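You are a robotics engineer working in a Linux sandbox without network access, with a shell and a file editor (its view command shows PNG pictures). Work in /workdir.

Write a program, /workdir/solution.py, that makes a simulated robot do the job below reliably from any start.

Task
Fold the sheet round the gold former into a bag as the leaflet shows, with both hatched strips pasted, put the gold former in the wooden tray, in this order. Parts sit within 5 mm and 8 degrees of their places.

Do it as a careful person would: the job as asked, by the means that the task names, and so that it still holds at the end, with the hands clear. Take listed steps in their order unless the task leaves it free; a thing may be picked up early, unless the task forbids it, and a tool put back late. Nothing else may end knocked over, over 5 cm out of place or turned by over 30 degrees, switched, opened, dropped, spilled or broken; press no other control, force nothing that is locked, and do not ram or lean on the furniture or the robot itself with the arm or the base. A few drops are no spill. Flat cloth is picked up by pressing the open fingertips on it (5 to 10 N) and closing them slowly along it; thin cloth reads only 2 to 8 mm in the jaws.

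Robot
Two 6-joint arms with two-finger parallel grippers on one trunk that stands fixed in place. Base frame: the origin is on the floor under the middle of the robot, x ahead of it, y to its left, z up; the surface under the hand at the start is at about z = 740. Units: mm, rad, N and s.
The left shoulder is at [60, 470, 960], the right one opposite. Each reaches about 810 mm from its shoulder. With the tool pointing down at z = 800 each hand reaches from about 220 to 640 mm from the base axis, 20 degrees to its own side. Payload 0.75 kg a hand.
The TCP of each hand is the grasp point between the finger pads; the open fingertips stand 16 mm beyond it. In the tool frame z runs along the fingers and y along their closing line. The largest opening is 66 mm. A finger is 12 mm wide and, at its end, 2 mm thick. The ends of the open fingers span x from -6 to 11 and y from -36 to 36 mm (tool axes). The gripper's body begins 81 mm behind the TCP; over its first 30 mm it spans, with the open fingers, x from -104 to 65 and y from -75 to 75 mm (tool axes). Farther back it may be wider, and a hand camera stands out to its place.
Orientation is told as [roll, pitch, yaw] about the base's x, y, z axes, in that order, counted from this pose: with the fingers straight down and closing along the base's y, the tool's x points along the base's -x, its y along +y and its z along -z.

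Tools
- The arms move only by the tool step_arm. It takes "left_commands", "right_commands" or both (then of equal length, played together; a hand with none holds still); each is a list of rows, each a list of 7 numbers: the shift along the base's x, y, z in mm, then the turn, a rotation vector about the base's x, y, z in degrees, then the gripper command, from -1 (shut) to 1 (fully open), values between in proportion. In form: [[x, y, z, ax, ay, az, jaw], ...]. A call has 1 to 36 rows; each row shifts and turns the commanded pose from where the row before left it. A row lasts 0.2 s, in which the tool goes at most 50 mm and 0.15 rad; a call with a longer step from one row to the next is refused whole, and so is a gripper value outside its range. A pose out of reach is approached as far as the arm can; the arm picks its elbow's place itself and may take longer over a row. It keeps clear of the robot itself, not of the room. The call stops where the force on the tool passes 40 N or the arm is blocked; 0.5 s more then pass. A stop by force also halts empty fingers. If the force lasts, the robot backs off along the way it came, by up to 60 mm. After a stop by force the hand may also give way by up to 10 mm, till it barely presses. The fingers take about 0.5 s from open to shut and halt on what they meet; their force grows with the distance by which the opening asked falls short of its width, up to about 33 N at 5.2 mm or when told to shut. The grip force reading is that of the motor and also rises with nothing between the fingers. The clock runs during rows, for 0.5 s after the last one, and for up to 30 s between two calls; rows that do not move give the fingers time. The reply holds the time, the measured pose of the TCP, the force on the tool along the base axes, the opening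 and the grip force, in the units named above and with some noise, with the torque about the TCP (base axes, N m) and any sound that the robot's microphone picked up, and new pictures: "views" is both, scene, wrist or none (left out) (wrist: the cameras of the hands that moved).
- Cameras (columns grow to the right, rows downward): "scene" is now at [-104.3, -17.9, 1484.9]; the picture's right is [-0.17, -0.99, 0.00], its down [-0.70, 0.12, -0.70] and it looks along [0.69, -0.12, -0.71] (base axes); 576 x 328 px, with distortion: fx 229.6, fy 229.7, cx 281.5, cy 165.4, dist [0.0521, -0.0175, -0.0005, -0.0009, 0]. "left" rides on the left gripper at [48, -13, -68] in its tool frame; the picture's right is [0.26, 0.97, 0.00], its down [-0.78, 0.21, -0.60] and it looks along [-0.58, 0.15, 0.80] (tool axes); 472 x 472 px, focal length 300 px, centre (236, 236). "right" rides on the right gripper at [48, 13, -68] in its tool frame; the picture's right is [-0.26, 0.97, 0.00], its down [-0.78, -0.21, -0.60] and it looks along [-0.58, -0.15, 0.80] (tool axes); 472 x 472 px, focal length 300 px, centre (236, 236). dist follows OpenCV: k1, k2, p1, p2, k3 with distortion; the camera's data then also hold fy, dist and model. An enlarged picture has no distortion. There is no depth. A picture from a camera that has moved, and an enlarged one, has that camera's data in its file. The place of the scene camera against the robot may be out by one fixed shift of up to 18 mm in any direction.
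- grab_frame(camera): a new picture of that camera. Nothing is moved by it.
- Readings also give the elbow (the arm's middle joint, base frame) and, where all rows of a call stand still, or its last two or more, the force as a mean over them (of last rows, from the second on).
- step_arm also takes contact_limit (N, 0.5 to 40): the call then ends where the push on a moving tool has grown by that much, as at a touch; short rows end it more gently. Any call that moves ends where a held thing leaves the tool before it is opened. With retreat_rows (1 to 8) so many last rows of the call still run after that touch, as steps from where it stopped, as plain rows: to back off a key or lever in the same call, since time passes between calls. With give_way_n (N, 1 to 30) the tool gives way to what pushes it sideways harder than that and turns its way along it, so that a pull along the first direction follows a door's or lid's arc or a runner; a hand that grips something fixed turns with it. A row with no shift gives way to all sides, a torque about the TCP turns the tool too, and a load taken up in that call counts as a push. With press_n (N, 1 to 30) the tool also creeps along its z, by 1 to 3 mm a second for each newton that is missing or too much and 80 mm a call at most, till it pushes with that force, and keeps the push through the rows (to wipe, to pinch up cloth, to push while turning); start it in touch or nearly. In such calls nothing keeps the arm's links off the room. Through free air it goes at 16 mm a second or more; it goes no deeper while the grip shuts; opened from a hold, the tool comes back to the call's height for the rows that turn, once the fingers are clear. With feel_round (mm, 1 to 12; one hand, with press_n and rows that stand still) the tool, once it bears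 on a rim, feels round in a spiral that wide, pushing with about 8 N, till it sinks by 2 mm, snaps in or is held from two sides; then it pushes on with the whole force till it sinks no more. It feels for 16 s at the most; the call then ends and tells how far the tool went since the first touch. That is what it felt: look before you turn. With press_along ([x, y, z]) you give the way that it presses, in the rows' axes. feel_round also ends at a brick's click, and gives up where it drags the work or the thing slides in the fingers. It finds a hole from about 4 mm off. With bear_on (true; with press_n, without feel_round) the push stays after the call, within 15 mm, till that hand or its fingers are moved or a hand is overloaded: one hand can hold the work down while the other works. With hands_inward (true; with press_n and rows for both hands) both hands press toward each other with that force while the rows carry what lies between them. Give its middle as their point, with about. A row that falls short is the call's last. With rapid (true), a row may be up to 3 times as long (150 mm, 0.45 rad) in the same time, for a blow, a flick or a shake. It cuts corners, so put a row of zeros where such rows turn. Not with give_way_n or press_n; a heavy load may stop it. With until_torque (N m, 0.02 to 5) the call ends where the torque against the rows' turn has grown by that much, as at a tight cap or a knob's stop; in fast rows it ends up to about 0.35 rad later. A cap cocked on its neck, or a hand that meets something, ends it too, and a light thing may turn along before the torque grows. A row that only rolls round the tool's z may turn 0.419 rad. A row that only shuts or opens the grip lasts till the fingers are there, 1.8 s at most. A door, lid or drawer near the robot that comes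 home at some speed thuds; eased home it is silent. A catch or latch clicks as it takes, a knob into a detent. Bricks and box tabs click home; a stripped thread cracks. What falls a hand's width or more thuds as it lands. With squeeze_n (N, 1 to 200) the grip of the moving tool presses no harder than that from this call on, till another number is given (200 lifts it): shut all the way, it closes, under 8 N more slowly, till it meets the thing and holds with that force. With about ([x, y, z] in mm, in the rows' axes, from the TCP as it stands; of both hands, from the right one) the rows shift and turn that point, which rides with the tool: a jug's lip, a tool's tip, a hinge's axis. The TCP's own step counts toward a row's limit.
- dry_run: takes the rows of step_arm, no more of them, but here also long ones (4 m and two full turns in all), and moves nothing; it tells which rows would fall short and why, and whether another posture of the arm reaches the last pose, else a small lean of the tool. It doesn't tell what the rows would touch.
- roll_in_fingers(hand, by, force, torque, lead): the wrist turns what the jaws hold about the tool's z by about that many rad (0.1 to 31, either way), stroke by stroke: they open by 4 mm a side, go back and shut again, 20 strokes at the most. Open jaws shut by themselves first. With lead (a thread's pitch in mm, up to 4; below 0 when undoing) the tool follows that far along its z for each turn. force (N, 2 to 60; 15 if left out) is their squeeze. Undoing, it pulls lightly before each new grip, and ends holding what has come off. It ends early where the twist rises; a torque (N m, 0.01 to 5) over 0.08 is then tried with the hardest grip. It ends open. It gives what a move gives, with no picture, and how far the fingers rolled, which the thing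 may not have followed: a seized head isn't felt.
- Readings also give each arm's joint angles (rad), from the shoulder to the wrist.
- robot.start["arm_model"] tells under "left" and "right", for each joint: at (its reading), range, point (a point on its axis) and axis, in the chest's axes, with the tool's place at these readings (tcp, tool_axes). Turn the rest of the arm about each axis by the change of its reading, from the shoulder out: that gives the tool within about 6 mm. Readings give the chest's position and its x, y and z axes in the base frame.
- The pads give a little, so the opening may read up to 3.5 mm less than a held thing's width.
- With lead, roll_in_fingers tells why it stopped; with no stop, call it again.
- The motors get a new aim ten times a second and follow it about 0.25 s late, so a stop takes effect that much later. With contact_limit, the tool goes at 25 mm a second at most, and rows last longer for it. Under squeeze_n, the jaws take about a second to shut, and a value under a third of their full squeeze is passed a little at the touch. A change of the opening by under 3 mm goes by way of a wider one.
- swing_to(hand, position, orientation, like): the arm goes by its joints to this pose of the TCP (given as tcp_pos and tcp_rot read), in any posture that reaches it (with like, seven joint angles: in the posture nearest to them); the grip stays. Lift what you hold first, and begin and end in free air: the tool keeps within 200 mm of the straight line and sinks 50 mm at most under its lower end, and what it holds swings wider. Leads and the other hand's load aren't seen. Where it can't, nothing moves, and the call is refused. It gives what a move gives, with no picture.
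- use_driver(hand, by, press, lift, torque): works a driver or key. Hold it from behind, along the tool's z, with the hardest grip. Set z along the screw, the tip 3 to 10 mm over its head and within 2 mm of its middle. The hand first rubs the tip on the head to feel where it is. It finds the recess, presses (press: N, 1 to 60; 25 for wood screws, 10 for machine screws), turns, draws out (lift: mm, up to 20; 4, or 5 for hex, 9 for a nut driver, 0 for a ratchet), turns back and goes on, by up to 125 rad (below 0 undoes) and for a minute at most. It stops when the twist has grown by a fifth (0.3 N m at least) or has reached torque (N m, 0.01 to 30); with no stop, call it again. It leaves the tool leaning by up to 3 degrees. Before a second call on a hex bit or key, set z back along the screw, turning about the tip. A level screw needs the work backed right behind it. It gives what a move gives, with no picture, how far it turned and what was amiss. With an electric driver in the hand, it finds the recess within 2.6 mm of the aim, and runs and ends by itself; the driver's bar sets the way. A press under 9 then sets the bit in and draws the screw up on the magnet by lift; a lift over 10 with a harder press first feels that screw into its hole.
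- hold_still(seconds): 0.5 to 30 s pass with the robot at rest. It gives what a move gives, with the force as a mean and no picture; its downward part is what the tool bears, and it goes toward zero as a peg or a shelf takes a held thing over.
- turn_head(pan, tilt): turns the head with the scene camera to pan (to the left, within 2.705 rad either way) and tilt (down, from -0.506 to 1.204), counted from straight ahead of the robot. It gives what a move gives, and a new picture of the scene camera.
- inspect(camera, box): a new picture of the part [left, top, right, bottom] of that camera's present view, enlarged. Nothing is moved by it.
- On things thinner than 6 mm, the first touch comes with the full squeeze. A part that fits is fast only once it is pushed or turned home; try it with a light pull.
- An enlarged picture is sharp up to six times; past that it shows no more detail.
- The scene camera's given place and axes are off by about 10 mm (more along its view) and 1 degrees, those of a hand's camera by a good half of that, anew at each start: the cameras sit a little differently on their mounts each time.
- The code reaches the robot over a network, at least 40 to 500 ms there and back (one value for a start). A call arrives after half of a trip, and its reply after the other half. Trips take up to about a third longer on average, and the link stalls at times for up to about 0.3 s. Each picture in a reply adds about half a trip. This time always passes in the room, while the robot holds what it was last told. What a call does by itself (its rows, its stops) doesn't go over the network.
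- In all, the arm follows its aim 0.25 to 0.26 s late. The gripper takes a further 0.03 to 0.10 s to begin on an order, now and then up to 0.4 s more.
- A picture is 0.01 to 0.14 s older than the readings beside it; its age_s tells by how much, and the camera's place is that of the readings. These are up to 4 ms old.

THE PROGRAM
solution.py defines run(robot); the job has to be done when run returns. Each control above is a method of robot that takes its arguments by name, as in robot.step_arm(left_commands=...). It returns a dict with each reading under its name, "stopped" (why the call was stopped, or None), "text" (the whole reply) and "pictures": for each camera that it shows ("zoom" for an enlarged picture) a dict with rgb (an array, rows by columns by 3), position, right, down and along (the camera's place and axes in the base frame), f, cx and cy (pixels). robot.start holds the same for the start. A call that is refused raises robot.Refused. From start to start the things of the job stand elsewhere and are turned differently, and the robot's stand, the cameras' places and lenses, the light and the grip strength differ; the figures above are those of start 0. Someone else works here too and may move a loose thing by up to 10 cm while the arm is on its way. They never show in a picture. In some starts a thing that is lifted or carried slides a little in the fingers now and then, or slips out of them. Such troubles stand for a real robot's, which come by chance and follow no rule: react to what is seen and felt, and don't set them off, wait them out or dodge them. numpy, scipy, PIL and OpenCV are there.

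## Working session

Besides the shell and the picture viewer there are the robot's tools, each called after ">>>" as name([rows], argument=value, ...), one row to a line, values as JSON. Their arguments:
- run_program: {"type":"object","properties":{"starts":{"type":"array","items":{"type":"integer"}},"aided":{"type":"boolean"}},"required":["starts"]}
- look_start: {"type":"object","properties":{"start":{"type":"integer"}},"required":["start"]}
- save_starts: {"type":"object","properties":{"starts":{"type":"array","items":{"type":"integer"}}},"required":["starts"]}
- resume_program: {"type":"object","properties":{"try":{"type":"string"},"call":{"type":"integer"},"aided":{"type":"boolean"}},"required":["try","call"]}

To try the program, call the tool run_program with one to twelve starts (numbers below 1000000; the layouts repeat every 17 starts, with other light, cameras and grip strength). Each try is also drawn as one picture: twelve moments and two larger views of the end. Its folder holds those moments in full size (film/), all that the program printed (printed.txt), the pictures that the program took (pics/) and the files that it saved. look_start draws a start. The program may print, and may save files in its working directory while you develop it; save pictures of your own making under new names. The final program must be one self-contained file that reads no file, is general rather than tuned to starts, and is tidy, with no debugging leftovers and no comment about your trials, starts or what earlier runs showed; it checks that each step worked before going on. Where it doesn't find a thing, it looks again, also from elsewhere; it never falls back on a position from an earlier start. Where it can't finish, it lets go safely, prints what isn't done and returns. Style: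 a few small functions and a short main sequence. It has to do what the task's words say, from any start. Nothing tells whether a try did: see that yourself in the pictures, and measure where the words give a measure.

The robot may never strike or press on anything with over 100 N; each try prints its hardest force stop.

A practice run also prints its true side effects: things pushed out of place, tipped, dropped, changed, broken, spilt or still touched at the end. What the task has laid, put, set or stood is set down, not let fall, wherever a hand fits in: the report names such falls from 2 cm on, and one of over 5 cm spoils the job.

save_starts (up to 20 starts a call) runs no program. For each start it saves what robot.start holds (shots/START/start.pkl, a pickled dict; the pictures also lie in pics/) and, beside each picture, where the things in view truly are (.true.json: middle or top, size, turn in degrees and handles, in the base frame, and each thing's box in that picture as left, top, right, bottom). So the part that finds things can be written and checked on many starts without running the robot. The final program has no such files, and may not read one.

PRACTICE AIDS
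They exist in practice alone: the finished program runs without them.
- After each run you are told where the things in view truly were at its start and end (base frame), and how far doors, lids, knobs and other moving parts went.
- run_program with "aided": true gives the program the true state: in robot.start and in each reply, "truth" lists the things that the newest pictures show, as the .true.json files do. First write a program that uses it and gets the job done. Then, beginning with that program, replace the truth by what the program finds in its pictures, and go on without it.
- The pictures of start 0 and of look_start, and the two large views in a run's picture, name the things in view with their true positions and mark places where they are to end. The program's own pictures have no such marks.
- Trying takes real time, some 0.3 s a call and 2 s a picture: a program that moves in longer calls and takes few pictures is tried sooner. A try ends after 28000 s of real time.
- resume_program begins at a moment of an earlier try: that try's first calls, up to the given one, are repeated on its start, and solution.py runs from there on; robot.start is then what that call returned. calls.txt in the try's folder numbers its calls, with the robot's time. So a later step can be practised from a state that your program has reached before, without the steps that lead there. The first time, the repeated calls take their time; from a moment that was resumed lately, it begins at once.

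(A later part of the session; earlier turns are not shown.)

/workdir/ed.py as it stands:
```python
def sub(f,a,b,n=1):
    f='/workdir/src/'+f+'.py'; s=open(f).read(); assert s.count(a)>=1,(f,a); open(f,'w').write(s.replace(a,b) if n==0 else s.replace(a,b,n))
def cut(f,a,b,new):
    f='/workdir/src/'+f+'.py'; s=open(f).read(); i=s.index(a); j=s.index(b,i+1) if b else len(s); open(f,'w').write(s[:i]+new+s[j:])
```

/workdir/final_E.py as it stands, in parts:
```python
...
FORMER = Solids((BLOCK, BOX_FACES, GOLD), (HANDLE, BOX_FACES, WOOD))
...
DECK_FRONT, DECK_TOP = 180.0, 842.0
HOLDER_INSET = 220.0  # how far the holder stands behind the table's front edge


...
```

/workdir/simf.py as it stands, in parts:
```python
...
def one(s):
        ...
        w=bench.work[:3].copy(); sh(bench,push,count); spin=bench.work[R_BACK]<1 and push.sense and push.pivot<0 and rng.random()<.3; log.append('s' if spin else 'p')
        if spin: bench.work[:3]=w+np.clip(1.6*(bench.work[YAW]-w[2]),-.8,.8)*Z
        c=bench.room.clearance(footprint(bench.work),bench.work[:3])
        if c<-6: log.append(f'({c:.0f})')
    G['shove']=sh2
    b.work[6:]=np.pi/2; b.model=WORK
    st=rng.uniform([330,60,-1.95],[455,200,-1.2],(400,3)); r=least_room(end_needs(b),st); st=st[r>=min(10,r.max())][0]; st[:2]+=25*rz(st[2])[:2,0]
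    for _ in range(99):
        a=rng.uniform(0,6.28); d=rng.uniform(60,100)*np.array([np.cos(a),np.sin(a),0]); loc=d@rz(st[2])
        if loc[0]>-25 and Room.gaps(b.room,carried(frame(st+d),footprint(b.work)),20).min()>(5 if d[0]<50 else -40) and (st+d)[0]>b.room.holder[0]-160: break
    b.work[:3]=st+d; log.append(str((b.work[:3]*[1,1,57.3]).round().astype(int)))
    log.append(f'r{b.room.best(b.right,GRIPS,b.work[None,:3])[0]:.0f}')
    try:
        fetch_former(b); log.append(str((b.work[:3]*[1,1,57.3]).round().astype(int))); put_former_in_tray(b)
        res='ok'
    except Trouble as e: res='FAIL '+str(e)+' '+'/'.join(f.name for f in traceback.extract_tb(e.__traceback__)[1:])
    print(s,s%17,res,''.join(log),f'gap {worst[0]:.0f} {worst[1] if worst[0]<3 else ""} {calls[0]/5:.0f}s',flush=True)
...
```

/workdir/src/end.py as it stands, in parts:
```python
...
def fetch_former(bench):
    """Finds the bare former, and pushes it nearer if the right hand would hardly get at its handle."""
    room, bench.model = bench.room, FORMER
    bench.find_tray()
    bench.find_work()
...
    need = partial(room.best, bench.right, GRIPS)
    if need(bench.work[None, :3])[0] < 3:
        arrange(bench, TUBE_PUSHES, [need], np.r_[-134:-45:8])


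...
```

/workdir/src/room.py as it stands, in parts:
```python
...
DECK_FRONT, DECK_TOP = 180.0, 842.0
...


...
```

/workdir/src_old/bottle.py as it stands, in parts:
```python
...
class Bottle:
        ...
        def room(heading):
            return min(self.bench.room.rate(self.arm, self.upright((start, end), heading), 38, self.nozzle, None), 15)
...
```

View /tmp/m.png

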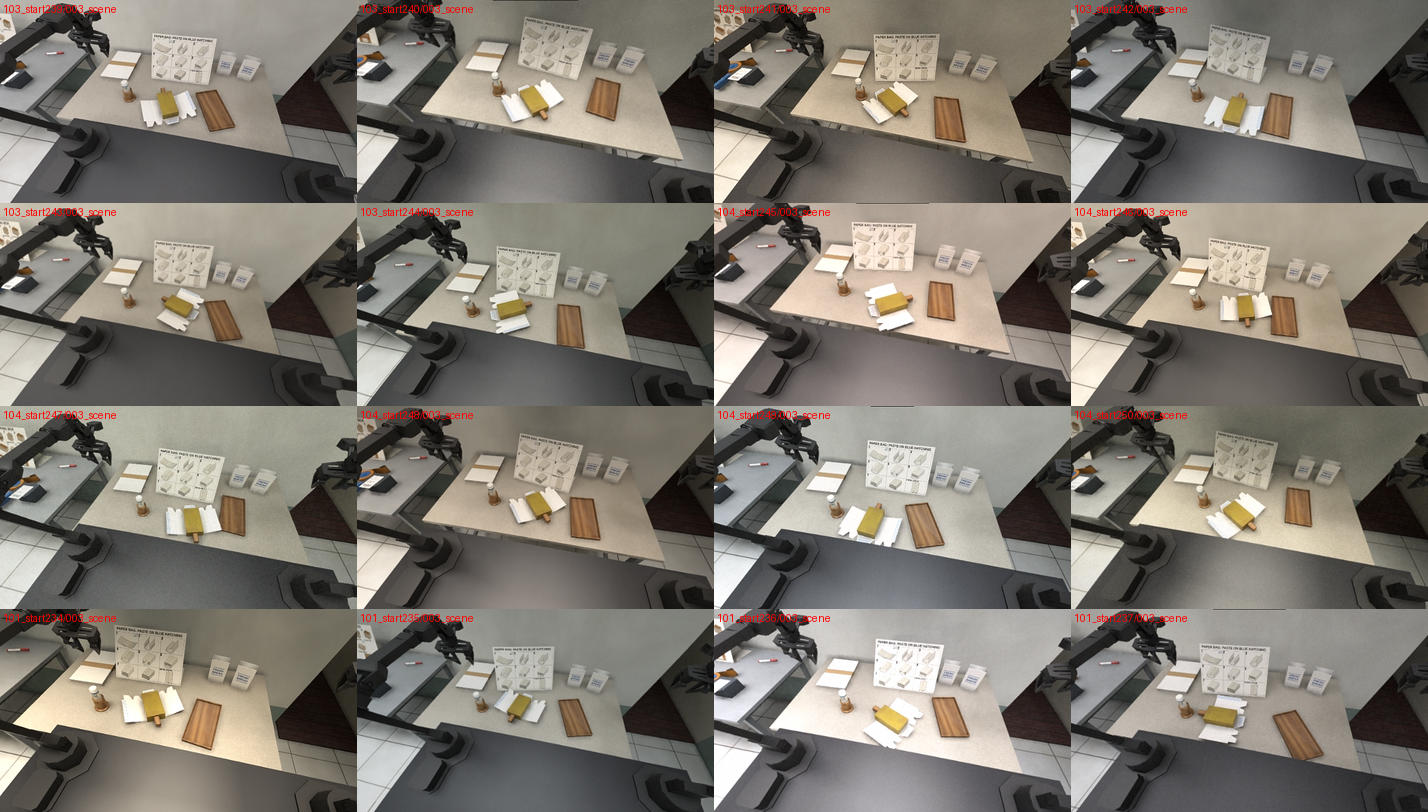

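```bash
cd /workdir; cp final_E.py solution.py; cat > e_.py <<'E'
from ed import *
sub('room',"""HOLDER_INSET = 220.0  # how far the holder stands behind the table's front edge
""","""HOLDER_INSET, FREE_BEHIND = 220.0, 155.0  # how much table there is before the holder, and clear of things behind it
""")
sub('end',"room.back = max(room.back, FORMER","room.back = max(room.back, room.holder[X] + FREE_BEHIND, FORMER")
E
python e_.py; rm e_.py; sed 's/a=rng.uniform(0,6.28); d=rng.uniform(60,100)/a=rng.uniform(-.6,.6); d=rng.uniform(80,100)/' simf.py > simg.py
export OMP_NUM_THREADS=1; (timeout 130 sh -c "python simf.py 112 123 106; python simg.py $(seq -s' ' 200 2 230)" > /tmp/v0.txt 2>&1 & timeout 130 python simg.py $(seq 201 2 235) > /tmp/v1.txt 2>&1; wait); pkill -f simg.py; sort /tmp/v?.txt | cut -c1-190
```

```text
106 4 ok [497  66 -74]r-99[498  63 -78]m0.3 gap -1 right:put_former_in_tray/carry_former/take_handle/follow/move 36s
112 10 FAIL the work cannot be pushed to where the hands can get at it fetch_former/arrange [544  15 -76]r-99 gap 99  0s
123 4 FAIL the work cannot be pushed to where the hands can get at it fetch_former/arrange [499  80 -74]r-99 gap 99  0s
200 13 ok [452 150 -99]r6[452 151 -97]m6.4 gap 5  33s
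201 14 ok [435 117 -80]r21[440 119 -81]m6.5 gap 15  35s
202 15 ok [432  27 -89]r47[432  31 -89]m6.5 gap 16  32s
203 16 ok [430  90 -93]r3[425  89 -95]m4.3 gap 3 right:put_former_in_tray/carry_former/take_handle/follow/move 33s
204 0 ok [428   4 -85]r4[429   4 -85]m4.8 gap 3  33s
205 1 ok [472  91 -85]r4[472  93 -84]m3.3 gap 2 right:put_former_in_tray/carry_former/take_handle/follow/move 32s
206 2 ok [513  37 -75]r-99p[496  32 -85]m6.5 gap 16  54s
207 3 ok [493  71 -81]r15[496  74 -81]m6.5 gap 14  36s
208 4 ok [505 155 -73]r-99ppp[338 244 -98]m6.5 gap 10  96s
209 5 ok [444  38 -83]r12[446  39 -82]m6.5 gap 11  34s
210 6 ok [516  77 -91]r8[517  76 -91]m6.5 gap 6  35s
211 7 ok [472 119 -95]r29[474 119 -95]m6.5 gap 15  34s
212 8 ok [492  85 -97]r10[490  86 -97]m6.5 gap 10  33s
213 9 ok [442   4 -76]r39[443   1 -76]m6.5 gap 16  34s
214 10 ok [486  11 -93]r1[488  10 -93]m2.0 gap 1 right:put_former_in_tray/carry_former/take_handle/follow/move 32s
215 11 ok [ 416   59 -108]r12[ 416   59 -108]m6.5 gap 7  31s
216 12 ok [511  60 -75]r-99p[525  69 -83]m-98.0 gap -1 right:put_former_in_tray/carry_former/take_handle/follow/move 85s
217 13 ok [511 116 -99]r7[511 112 -99]m5.0 gap 4  34s
218 14 ok [499  86 -99]r5[500  86 -96]m4.8 gap 3  32s
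219 15 ok [504   6 -75]r16[507   6 -75]m6.5 gap 15  35s
220 16 ok [458 107 -78]r4[457 107 -78]m3.7 gap 3  37s
221 0 ok [494 -12 -81]r4[496 -11 -80]m3.4 gap 2 right:put_former_in_tray/carry_former/take_handle/follow/move 35s
223 2 ok [473  55 -90]r36[474  54 -87]m6.5 gap 16  34s
225 4 FAIL the work cannot be pushed to where the hands can get at it fetch_former/arrange [543  95 -72]r-99 gap 99  0s
227 6 ok [494  67 -83]r4[499  71 -83]m6.0 gap 5  35s
229 8 ok [510 113 -69]r-99pppp[383 115 -68]m6.5 gap 9  124s
231 10 ok [519  71 -80]r-99p[ 567   70 -104]m6.5 gap 14  52s
233 12 FAIL the work cannot be pushed to where the hands can get at it fetch_former/arrange [524  38 -73]r-99 gap 99  0s
235 14 ok [ 492  131 -102]r23[ 493  131 -102]m6.5 gap 14  33s
```

```bash
cd /workdir && cmp solution.py final_E.py && echo same && ls && diff -r src src_103 | head -150
```

```text
same
__pycache__
bl.py
br.sh
bt.py
cal1.py
cal2.py
cal3.py
calfit.pkl
dev.sh
e.py
ed.py
exp
expo.py
final.sh
final_A.py
final_B.py
final_C.py
final_D.py
final_E.py
fl.sh
flaps.py
fr.py
geo.py
geo2.py
inhand.json
lay.py
lay1.py
lib.py
m.png
m2.png
mk.sh
mont.py
off.py
p1.txt
p2.txt
p3.txt
paste.pkl
pics
plan0.py
plan1.py
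runs
shots
show.py
sim.py
simf.py
simg.py
sims.sh
simv.py
solution.py
src
src_057
src_061
src_062
src_070
src_076
src_084
src_090
src_096
src_101
src_103
src_old
start0
t.py
t1.py
t2.py
t3.py
t4.py
t5.py
t6.py
t7.py
t8.py
unused.py
var1.py
diff -r src/bench.py src_103/bench.py
16c16
<         self.model, self.work = WORK, FLAT.copy()
---
>         self.work = FLAT.copy()
139,140c139
<         wrapped = self.model is WORK and self.work[R_BACK] > 1
<         fit = self.search('work', self.model, self.work, rough=wrapped_former() if wrapped else FORMER)
---
>         fit = self.search('sheet', WORK, self.work, rough=wrapped_former() if self.work[R_BACK] > 1 else FORMER)
diff -r src/end.py src_103/end.py
268c268
<     t = bench.robot.truth.get('gold former'); print('   hang', slide, round(droop * 57.3), round(support(slide, droop)), round(carried((p - slide * Z, r @ ry(droop)), block)[:, 2].min() - TABLE), t and (t['tilt'], t['foot_top_z'][0] - 740), p, np.degrees(arm.q), arm.force); np.savez_compressed(f'v{bench.robot.n}_hang.npz', rgb=view.rgb, position=view.pos, right=view.axes[:, 0], down=view.axes[:, 1], along=view.axes[:, 2], f=view.f, cx=view.centre[0] + .5, cy=view.centre[1] + .5, state=np.vstack([p, r, block]))  # DBG
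---
>     t = bench.robot.truth.get('gold former'); print('   hang', slide, round(droop * 57.3), round(support(slide, droop)), round(carried((p - slide * Z, r @ ry(droop)), block)[:, 2].min() - TABLE), t and (t['tilt'], t['foot_top_z'][0] - 740), p); np.savez_compressed(f'v{bench.robot.n}_hang.npz', rgb=view.rgb, position=view.pos, right=view.axes[:, 0], down=view.axes[:, 1], along=view.axes[:, 2], f=view.f, cx=view.centre[0] + .5, cy=view.centre[1] + .5, state=np.vstack([p, r, block]))  # DBG
277d276
<     print('   carry', _, arm.side, former * [1, 1, 57.3], end * [1, 1, 57.3], bench.room.rate(arm, way, 1), '\n', np.degrees(arm.solve(way.places, way.turns, way.point, 1)).T)  # DBG
299,309d297
< def fetch_former(bench):
<     """Finds the bare former, and pushes it nearer if the right hand would hardly get at its handle."""
<     room, bench.model = bench.room, FORMER
<     bench.find_tray()
<     bench.find_work()
<     room.back = max(room.back, room.holder[X] + FREE_BEHIND, FORMER.corners(bench.work)[:, X].max())
<     need = partial(room.best, bench.right, GRIPS)
<     if need(bench.work[None, :3])[0] < 3:
<         arrange(bench, TUBE_PUSHES, [need], np.r_[-134:-45:8])
< 
< 
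312c300
<     tray, former = bench.room.tray, bench.work[:3]
---
>     tray, former = bench.room.tray, bench.search('former', FORMER, bench.work[:3]).state
diff -r src/main.py src_103/main.py
77c77
<           (fetch_former, {'putting the former in the tray': put_former_in_tray}))
---
>           (Bench.find_tray, {'putting the former in the tray': put_former_in_tray}))
diff -r src/push.py src_103/push.py
106c106
<     bench.confirm(bench.model, bench.work)
---
>     bench.confirm(WORK, bench.work)
diff -r src/room.py src_103/room.py
14c14
< HOLDER_INSET, FREE_BEHIND = 220.0, 155.0  # how much table there is before the holder, and clear of things behind it
---
> HOLDER_INSET = 220.0  # how far the holder stands behind the table's front edge
```

```bash
cd /workdir && wc solution.py && cat src/main.py src/end.py
```

```text
 2007 12482 97413 solution.py


# ---------------------------------------------------------------- the job

def look_round(bench):
    bench.survey = Survey(bench.rig, bench.eye)
    bench.find_holder()
    bench.find_tray()


def gauge(bench):
    bench.calibrate(bench.left, 9)
    bench.calibrate(bench.right, 7)
    bench.room.back = max(bench.room.back, WORK.corners(bench.work)[:, 0].max())


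def lay_out_sheet(bench):
    bench.find_holder()
    bench.find_tray()
    bench.find_work()
    arrange(bench, SHEET_PUSHES, tube_needs(bench), np.r_[-30:31:10, 150:211:10])


def hold_tube(bench):
    """Turns the tube's end to the left hand and takes the handle. A bag that is partly off is taken as it lies."""
    bench.find_tray()
    if np.degrees(bench.work[BOTTOM]) > PRESSES[BOTTOM][1]:
        view, models = bench.eye.look(bench.at(0, 0, 0), 700), map(wrapped_former, np.linspace(81.5, -77, 21))
        model = max(models, key=lambda m: locate(view, m, bench.work[YAW] + ALL_YAWS[30:43])[0])
        bench.work[:3] = bench.search('former', model, bench.work[:3]).state
    else:
        model = bench.find_work().model
        arrange(bench, TUBE_PUSHES, end_needs(bench), np.r_[-118:-55:8])
    bench.brace = Brace(bench, model)


def let_go(bench):
    """Ends all pushes, opens a hand that holds something, and takes both hands up and away."""
    for arm in bench.arms:
        for _ in range(2):
            with suppress(Trouble, bench.robot.Refused):
                arm.push = np.zeros(3)
                bench.rig.play({arm: [arm.q]}, free=False)
                if arm.width > arm.jaw + 10:
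                    bench.grip(arm, min(arm.width + 24, OPEN))
                bench.park(arm)
                break


def carry_out(bench, prepare, steps):
    """Does some steps in their order, preparing anew after any trouble. Returns the names of those left undone."""
    left = list(steps)
    for _ in range(4):
        try:
            prepare(bench)
            tell(bench, '== ' + prepare.__name__); keep(bench, prepare.__name__)  # DBG
            while left:
                steps[left[0]](bench)
                tell(bench, '== ' + left[0]); keep(bench, left[0])  # DBG
                del left[0]
            break
        except (Trouble, bench.robot.Refused) as trouble:
            print(f'Trouble while {left[0]}: {trouble}')
            print(traceback.format_exc()[-700:]); tell(bench, 'TROUBLE')  # DBG
        finally:
            let_go(bench)
    return left


STAGES = ((look_round, {'gauging arms and cameras': gauge}),
          (lay_out_sheet, {'pasting the side strip': partial(paste, name='side'),
                           'raising the sides': raise_wings,
                           'closing the back seam': fold_tube}),
          (hold_tube, {'folding tucks and points': partial(fold_flaps, flaps=[L_TUCK, R_TUCK, L_POINT, R_POINT]),
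                       'pasting and closing the bottom': close_bottom,
                       'taking the bag off the former': push_bag_off}),
          (fetch_former, {'putting the former in the tray': put_former_in_tray}))


def run(robot):
    bench = Bench(robot)
    for k, (prepare, steps) in enumerate(STAGES):
        undone = carry_out(bench, prepare, steps)
        if undone:
            print('Not done:', ', '.join(undone + [name for _, later in STAGES[k + 1:] for name in later]))
            return
    print('The bag is folded and pasted, and the former lies in the tray.')


# ---------------------------------------------------------------- the tube's end: tucks in, points down, bottom up

END = np.array([-80.0, 0, 25])
BRACES = [Stroke([(126, 0, 80), (126, 0, 27)], 180, tilt, 180, 55, TCP) for tilt in (33, 27)]


class Brace:
    """The right hand holds the former by its handle. Its readings tell where the work yields to."""

    def __init__(self, bench, model):
        self.bench, self.arm = bench, bench.right
        take_handle(bench, self.arm, [stroke.at(bench.work) for stroke in BRACES], model, bench.work)
        p, r = self.arm.pose(point=TCP)
        self.marks = (WORK.place(bench.work, [END, (126, 0, 25)]) - p) @ r
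        self.posture, self.rise = self.arm.aim, 0.0
        self.against(None, 0)

    def track(self):
        if self.arm.width < 20:
            raise Trouble('the handle has slipped out of the fingers')
        end, handle = carried(self.arm.pose(point=TCP), self.marks)
        u = unit((handle - end)[:2])
        self.bench.work[:3] = *end[:2] - END[0] * u, np.arctan2(u[1], u[0])
        self.rise = np.clip(handle[2] - TABLE - 26, 0, 4)

    def against(self, way, force, down=0.0, **options):
        """Runs a way of the left hand that pushes along the former with this force, while the right one answers it."""
        bench, left = self.bench, self.bench.left
        left.push, self.arm.push = bench.toward(force, 0, -down), bench.toward(-0.9 * force, 0, -3 - 2 * self.rise)
        path = left.line(*way.poses(), point=way.point, **options) if way else [left.aim]
        bench.rig.play({left: path, self.arm: [self.posture]}, free=False, ease=not (force or down))
        self.track()

    def slide(self, distance, force=0.0, down=0.0):
        """Moves the former along its length, while the left hand stands."""
        p, r = self.arm.pose(self.posture, TCP)
        self.posture = self.arm.line((p + self.bench.toward(distance, 0, 0), r), point=TCP)[-1]
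        self.against(None, force, down)


def take_handle(bench, arm, ways, model, state):
    """Shuts a hand on the former's handle at the second pose of one of the ways."""
    way = ways[bench.approach(arm, ways)]
    bench.confirm(model, state)
    bench.follow(arm, way[1:2], within=1.5)
    if not 22 < bench.grip(arm, 0) < 33:
        raise Trouble('the hand has missed the handle')


def flap_strokes(flap, roll, shift):
    """The blade lays a flap over by its far end, bears on it close to its crease, and draws back for a look."""
    s, heading, tilt, view = 1 if flap in (L_TUCK, L_POINT) else -1, 0, 55, (-138, 0, 24)
    if flap in (L_TUCK, R_TUCK):
        lay = [(-130, 0, 66), (-101, 68, 66), (-101, 68, 24), (-98.5, 43, 24), (-90, 35, 24), (-83, 32, 24),
               (-100, 43, 24)]
        crease, heading, tilt = [(u, 45.5 + shift, 24) for u in (-92, -80, -78, -102)], -8 * s, 50
    elif flap in (L_POINT, R_POINT):
        lay = [(-130, 0, 64), (-112, 25, 64), (-100, 25, 62), (-98, 25, 50), (-92, 25, 45)]
        crease = [(u, 25, 46.2 - 0.65 * s - shift) for u in (-88, -81.5, -79.5, -104)]
    else:
        lay = [(-142, 0, 35), (-142, 0, 15), (-140, 0, 3), (-118, 0, 3), (-114, 0, 14), (-104, 0, 25)]
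        crease, view = [(u, 0, 31) for u in (-93, -83, -81, -105)], (-130, 40 * np.sign(roll), 50)
    places = np.array(lay + crease + [(-126, 0.6 * crease[3][1], crease[3][2] + 6), view]) * [1, s, 1]
    return Stroke(places, np.r_[[0] * len(lay), [heading] * 3, 0, 0, 0], tilt, roll, OPEN, blade(roll))


def blade_reach(roll):
    """The outermost poses of all strokes at the tube's end."""
    keys = np.array([(-130, 0, 66, 0, 55), (-101, 68, 24, 0, 50), (-80, 45, 24, -8, 50), (-126, 27, 30, 0, 50),
                     (-140, 0, 3, 0, 55), (-130, 40 * np.sign(roll), 50, 0, 55), (-126, -27, 30, 0, 50),
                     (-101, -68, 24, 0, 50), (-80, -45, 24, 8, 50), (-80, -25, 47, 0, 55)])
    return Stroke(keys[:, :3], keys[:, 3], keys[:, 4], roll, OPEN, blade(roll))


BLADE_ROLLS = (-90, 90)
# For each flap the force that sets it, and the least angle (degrees) at which it must stay.
PRESSES = {L_TUCK: (17, 63), R_TUCK: (17, 63), L_POINT: (21, 63), R_POINT: (23, 63), BOTTOM: (14, 80)}
ATTEMPTS = ((0, 0), (2, 2), (3.5, 3), (-1.5, 4))  # shift across the crease, and added force


def hooks(start, end, v):
    """One finger of the open hand comes down on the former behind the bag's mouth; the other stays above the bag."""
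    keys = (start - 12, 78), (start, 60), (start, 48), (end - 15, 48)
    places = [(u, v, z) for u, z in keys]
    return [Stroke(places, heading, tilt, -12, OPEN, (8, -33.4, 16)) for heading, tilt in ((80, 45), (72, 38))]


def end_needs(bench):
    def in_sight(stations):
        sight = bench.eye.whole.pos - carried(frame(stations), END[None])[:, 0]
        return 3 * (23 - 41 * (sight * frame(stations)[1][..., 0]).sum(1) / sight[:, 2])

    def clear_lane(stations):
        lane = np.vstack([footprint(bench.work), box((-255, -190), (-51, 51), (1, 50))])
        return np.interp(room.clearance(lane, stations), (-99, -6, 0, 9), (-99, -4, 0, 27))
    room = bench.room
    return [lambda s: 100 * (-np.sin(s[:, YAW]) - 0.5), lambda s: s[:, X] - 318, in_sight, clear_lane,
            lambda s: 0.5 * room.inset((-185, -75, 0), s),
            partial(room.best, bench.right, BRACES), partial(room.best, bench.left, hooks(87, -86, -25)),
            partial(room.best, bench.left, [*map(blade_reach, BLADE_ROLLS)]), partial(paste_room, bench, 'bottom')]


def fold_flap(bench, flap, roll, shift, force):
    """Folds one flap of the end and returns the angle (degrees) at which it stays."""
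    stroke, left, brace = flap_strokes(flap, roll, shift), bench.left, bench.brace
    bench.follow(left, stroke.at(bench.work)[:3], step=12, within=1.5)
    bench.follow(left, stroke.at(bench.work)[3:-6], step=5, free=False)
    brace.track()
    way = stroke.at(bench.work)
    bench.follow(left, way[-6:-4], step=5, free=False, ease=False)
    brace.against(way[-4:-3], force, down=2)
    print('   tip', (left.pose(point=np.array(blade(roll)))[0] - bench.at(0, 0, 0)) @ rz(bench.work[YAW]), 'end z', carried(brace.arm.pose(point=TCP), brace.marks)[:, 2] - 765, 'F', left.force @ rz(bench.work[YAW]), brace.arm.force @ rz(bench.work[YAW]), shift, force)  # DBG
    if flap == BOTTOM:
        bench.robot.hold_still(seconds=6)
    brace.against(way[-3:-2], 0)
    bench.follow(left, stroke.at(bench.work)[-2:])
    bench.work[flap] = np.radians(84)
    if flap == BOTTOM:
        bench.work[[L_TUCK, R_TUCK, L_POINT, R_POINT, BOTTOM]] = np.pi / 2
    fit = Fit(bench.hand_view(left), WORK, bench.work, 0, 0.02, 4, bench.at(*END)).refine((16, 8, 5, 3))
    bench.work[flap] = fit.scan(flap, np.radians(np.arange(0, 91 if flap == BOTTOM else 85, 6)))
    show(fit, f'flap{flap}'); tell(bench, f'seen {57.3 * bench.work[flap]:.0f}')  # DBG
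    return np.degrees(bench.work[flap])


def fold_flaps(bench, flaps):
    """Folds those of some flaps that still stand open, in their order, each again and harder if it springs back."""
    roll = BLADE_ROLLS[bench.approach(bench.left, [blade_reach(roll).at(bench.work) for roll in BLADE_ROLLS])]
    for flap in flaps:
        force, enough = PRESSES[flap]
        angles = (fold_flap(bench, flap, roll, shift, force + more) for shift, more in ATTEMPTS)
        if np.degrees(bench.work[flap]) <= enough and not any(angle > enough for angle in angles):
            raise Trouble('a flap springs back')
    bench.park(bench.left)


def close_bottom(bench):
    """The bottom strip is pasted only now, so that its paste is fresh when the flap comes up."""
    paste(bench, 'bottom')
    fold_flaps(bench, [BOTTOM])


class Hook:
    """A fingertip of the left hand that rests on the former's top, behind the bag's mouth."""

    def __init__(self, bench, start, end, v):
        self.bench, self.arm, self.brace, self.end = bench, bench.left, bench.brace, end
        ways = [stroke.at(bench.work) for stroke in hooks(start, end, v)]
        way = ways[bench.approach(self.arm, ways)]
        self.way = way[2:3]
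        bench.follow(self.arm, way[1:2], within=1.5)
        bench.follow(self.arm, self.way, step=4, free=False, ease=False)
        self.brace.against(self.way, 0, down=4)
        self.way.places[0, 2] = self.tip()[2]

    def tip(self):
        return self.arm.pose(point=self.way.point)[0]

    def along(self, place):
        return (place - self.bench.at(0, 0, 0)) @ self.bench.toward(*U)

    def log(self):  # DBG
        bench, brace = self.bench, self.brace; F = rz(bench.work[YAW]); print('   ', round(self.along(self.way.places[0])), (self.tip() - bench.at(0, 0, 0)) @ F, carried(brace.arm.pose(point=TCP), brace.marks)[:, 2] - 765, self.arm.force @ F, brace.arm.force @ F, bench.work[:3] * [1, 1, 57.3])  # DBG
    def drive(self):
        """Drives the mouth before it, and tells whether it got to its end.

        Both arms are led by a force that grows as the fingertip lags; else they would rise, and the bag would jam.
        """
        lag = 0
        with suppress(Trouble):
            while self.along(self.tip()) > self.end and lag < 24:
                self.way, force = self.way + self.bench.toward(-6, 0, 0), 11 + np.clip(lag, 0, 11)
                down = np.interp(self.along(self.way.places[0]), (-50, 0), (4 + 0.4 * force, 4))
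                self.brace.against(self.way, -force, down, step=4)
                lag = self.along(self.tip()) - self.along(self.way.places[0])
                self.log()  # DBG
        return self.along(self.tip()) <= self.end

    def strip(self):
        """Holds the bag back while the last of the former is drawn out; a pushing arm would fling it away."""
        self.arm.aim = self.arm.q
        with suppress(Trouble):
            for _ in range(12):
                if self.along(self.tip()) > -82:
                    self.brace.slide(4, -12, down=9)
                    self.log()  # DBG

    def leave(self):
        back = self.tip() + self.bench.toward(5, 0, 0)
        self.brace.against(Way(back + [0 * Z, 20 * Z], self.way.turns[[0, 0]], OPEN, self.way.point), 0)
        tell(self.bench, 'off', self.way.point)  # DBG


def make_room(bench):
    """Slides the work away from what stands behind the handle, as far as the arm reaches and the bag will have room."""
    with suppress(Trouble):
        for _ in range(6):
            shapes = HANDLE, box((-232,), (-51, 0, 51), (1,))
            behind, ahead = (bench.room.clearance(shape, bench.work[:3]) for shape in shapes)
            print('   room', behind, ahead)  # DBG
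            if behind - 32 < min(ahead - 5, 0):
                bench.brace.slide(-5)


def push_bag_off(bench):
    """The push begins beside the right hand and ends on the middle line, where it does not cock the bag."""
    for _ in range(9):
        bench.park(bench.left)
        mouth = find_mouth(bench)
        if mouth < -72:
            return
        make_room(bench)
        hook = Hook(bench, min(mouth + 5, 88), 58, -25) if mouth > 58 else Hook(bench, mouth + 8, -60, 0)
        if hook.drive() and mouth <= 58:
            hook.strip()
        hook.leave()
    raise Trouble('the bag does not come off the former')


# ---------------------------------------------------------------- the former into the tray

def handle_grip(u, heading, tilt, roll):
    """Down to the handle and up with it. The former's far end is raised more, as it may droop in the fingers."""
    return Stroke([(u, 0, z) for z in (80, 34, 68)], heading, tilt + np.r_[0, 0, 5 if heading else -5], roll, 55, TCP)


GRIPS = [handle_grip(u, heading, tilt, roll) for tilt in (10, 20, 0, 27, 35)
         for u, heading, roll in ((110, 180, 0), (115, 180, 180), (120, 0, 0)) if heading or tilt < 25]
MIDDLE = 33.7  # of the former with its handle, along u
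PAD = np.array([3.0, 0, 6])  # what is held turns about this point of the tool
EXTRA_HEIGHTS = np.array([0, 40, 80, 120])


def carry_ways(start, end):
    """Ways that carry the former by its handle between two stations: level or in an arch, turning late or early."""
    share = np.r_[np.linspace(0, 1, 19), 1]
    a, b = (s[:2] + MIDDLE * rz(s[YAW])[:2, 0] for s in (start, end))
    for arch, lateness, stroke in product((0, 60), (2, 1, 0.6), GRIPS):
        yaws = start[YAW] + wrap(end[YAW] - start[YAW]) * share ** lateness
        way = stroke.riding(np.c_[a + np.outer(share, b - a) - MIDDLE * rz(yaws)[:, :2, 0], yaws])
        way.places[2:, 2] += arch * np.sin(np.pi * share)
        way.places[-1], way.turns[-1] = stroke.at(end).places[1] + 4 * Z, stroke.at(end).turns[1]
        yield way


def best_carry(bench, start, ends):
    """Merit, arm, way and end of the best carry to one of some stations: it has room, and can be taken higher."""
    def merit(arm, way):
        room = bench.room.rate(arm, way + EXTRA_HEIGHTS[:, None, None] * Z, 1)[:, -1]
        return min(room[0], 5) + 0.5 * np.sum(room[1:] > 0)
    options = [(arm, way, end) for end in ends for way in carry_ways(start, end) for arm in bench.arms[::-1]]
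    return max(((merit(*o[:2]), *o) for o in options), key=lambda o: o[0])


def headroom(bench, arm, block, may_slide):
    """How far the former, whose corners lay so in the tool's axes when it was gripped, now hangs above the table."""
    def hanging(slide, droop):
        return carried((p - slide * Z, r @ ry(droop)), block)

    def support(slide, droop):
        return votes[silhouette(view, hanging(slide, droop))].sum() - 8 * slide - 600 * abs(droop)
    p, r = arm.pose(point=PAD)
    view = bench.eye.look(p + r @ block.mean(0), 640)
    votes = np.where(view.gold, 1, np.where(view.dark | bench.hands_in(view), 0, -1))
    slide, droop = max(product(range(0, 25, 4), np.radians(np.arange(-54, 55, 1.5))), key=lambda o: support(*o))
    t = bench.robot.truth.get('gold former'); print('   hang', slide, round(droop * 57.3), round(support(slide, droop)), round(carried((p - slide * Z, r @ ry(droop)), block)[:, 2].min() - TABLE), t and (t['tilt'], t['foot_top_z'][0] - 740), p, np.degrees(arm.q), arm.force); np.savez_compressed(f'v{bench.robot.n}_hang.npz', rgb=view.rgb, position=view.pos, right=view.axes[:, 0], down=view.axes[:, 1], along=view.axes[:, 2], f=view.f, cx=view.centre[0] + .5, cy=view.centre[1] + .5, state=np.vstack([p, r, block]))  # DBG
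    if arm.width < 20 or slide > may_slide:
        raise Trouble('the former has slipped in the fingers')
    return hanging(slide, droop)[:, 2].min() - TABLE


def carry_former(bench, former, ends):
    """Carries the former in short legs, and the higher the more it droops. On trouble it goes back to its place."""
    _, arm, way, end = best_carry(bench, former, ends)
    print('   carry', _, arm.side, former * [1, 1, 57.3], end * [1, 1, 57.3], bench.room.rate(arm, way, 1), '\n', np.degrees(arm.solve(way.places, way.turns, way.point, 1)).T)  # DBG
    take_handle(bench, arm, [way], FORMER, former)
    p, r = arm.pose(point=PAD)
    block, passed, extra = (FORMER.corners(bench.confirm(FORMER, former, within=16).state)[:8] - p) @ r, 3, 0
    try:
        for stop in range(3, len(way.places), 3):
            bench.follow(arm, way[passed - 1:stop] + extra * Z, step=12)
            passed = stop
            while (lack := 32 - headroom(bench, arm, block, may_slide=9 + stop)) > 0 and extra < EXTRA_HEIGHTS[-1]:
                bench.follow(arm, way[stop - 1:stop] + (extra + lack + 6) * Z)
                extra += lack + 6
        bench.confirm_tray()
    except Trouble:
        bench.follow(arm, way[passed - 1:1:-1] + extra * Z, free=False)
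        bench.follow(arm, way[1:2] + 8 * Z, step=4, free=False)
        raise
    bench.follow(arm, way[-1:], step=4, free=False)
    bench.grip(arm, 50)
    bench.park()
    bench.confirm(FORMER, end, within=18)


def fetch_former(bench):
    """Finds the bare former, and pushes it nearer if the right hand would hardly get at its handle."""
    room, bench.model = bench.room, FORMER
    bench.find_tray()
    bench.find_work()
    room.back = max(room.back, room.holder[X] + FREE_BEHIND, FORMER.corners(bench.work)[:, X].max())
    need = partial(room.best, bench.right, GRIPS)
    if need(bench.work[None, :3])[0] < 3:
        arrange(bench, TUBE_PUSHES, [need], np.r_[-134:-45:8])


def put_former_in_tray(bench):
    """Where no hand can go all the way, the former is first set down at a better place."""
    tray, former = bench.room.tray, bench.work[:3]
    ends = [np.r_[tray[:2] - MIDDLE * rz(yaw)[:2, 0], yaw] for yaw in (tray[YAW] + np.pi, tray[YAW])]
    if best_carry(bench, former, ends)[0] < 0:
        stops = former + box((0, -50, 50), (-30, 0, -70, 25), (0, -0.4, 0.4, -0.8, 0.8))
        shape = np.vstack([box(np.linspace(-77, 93, 6), (-49, 49), (1,)), HANDLE])
        for stop in stops[bench.room.clearance(shape, stops) > 8]:
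            if best_carry(bench, former, [stop])[0] > 0 and best_carry(bench, stop, ends)[0] > 4:
                carry_former(bench, former, [stop])
                former = bench.search('former', FORMER, stop).state
                break
    carry_former(bench, former, ends)
```

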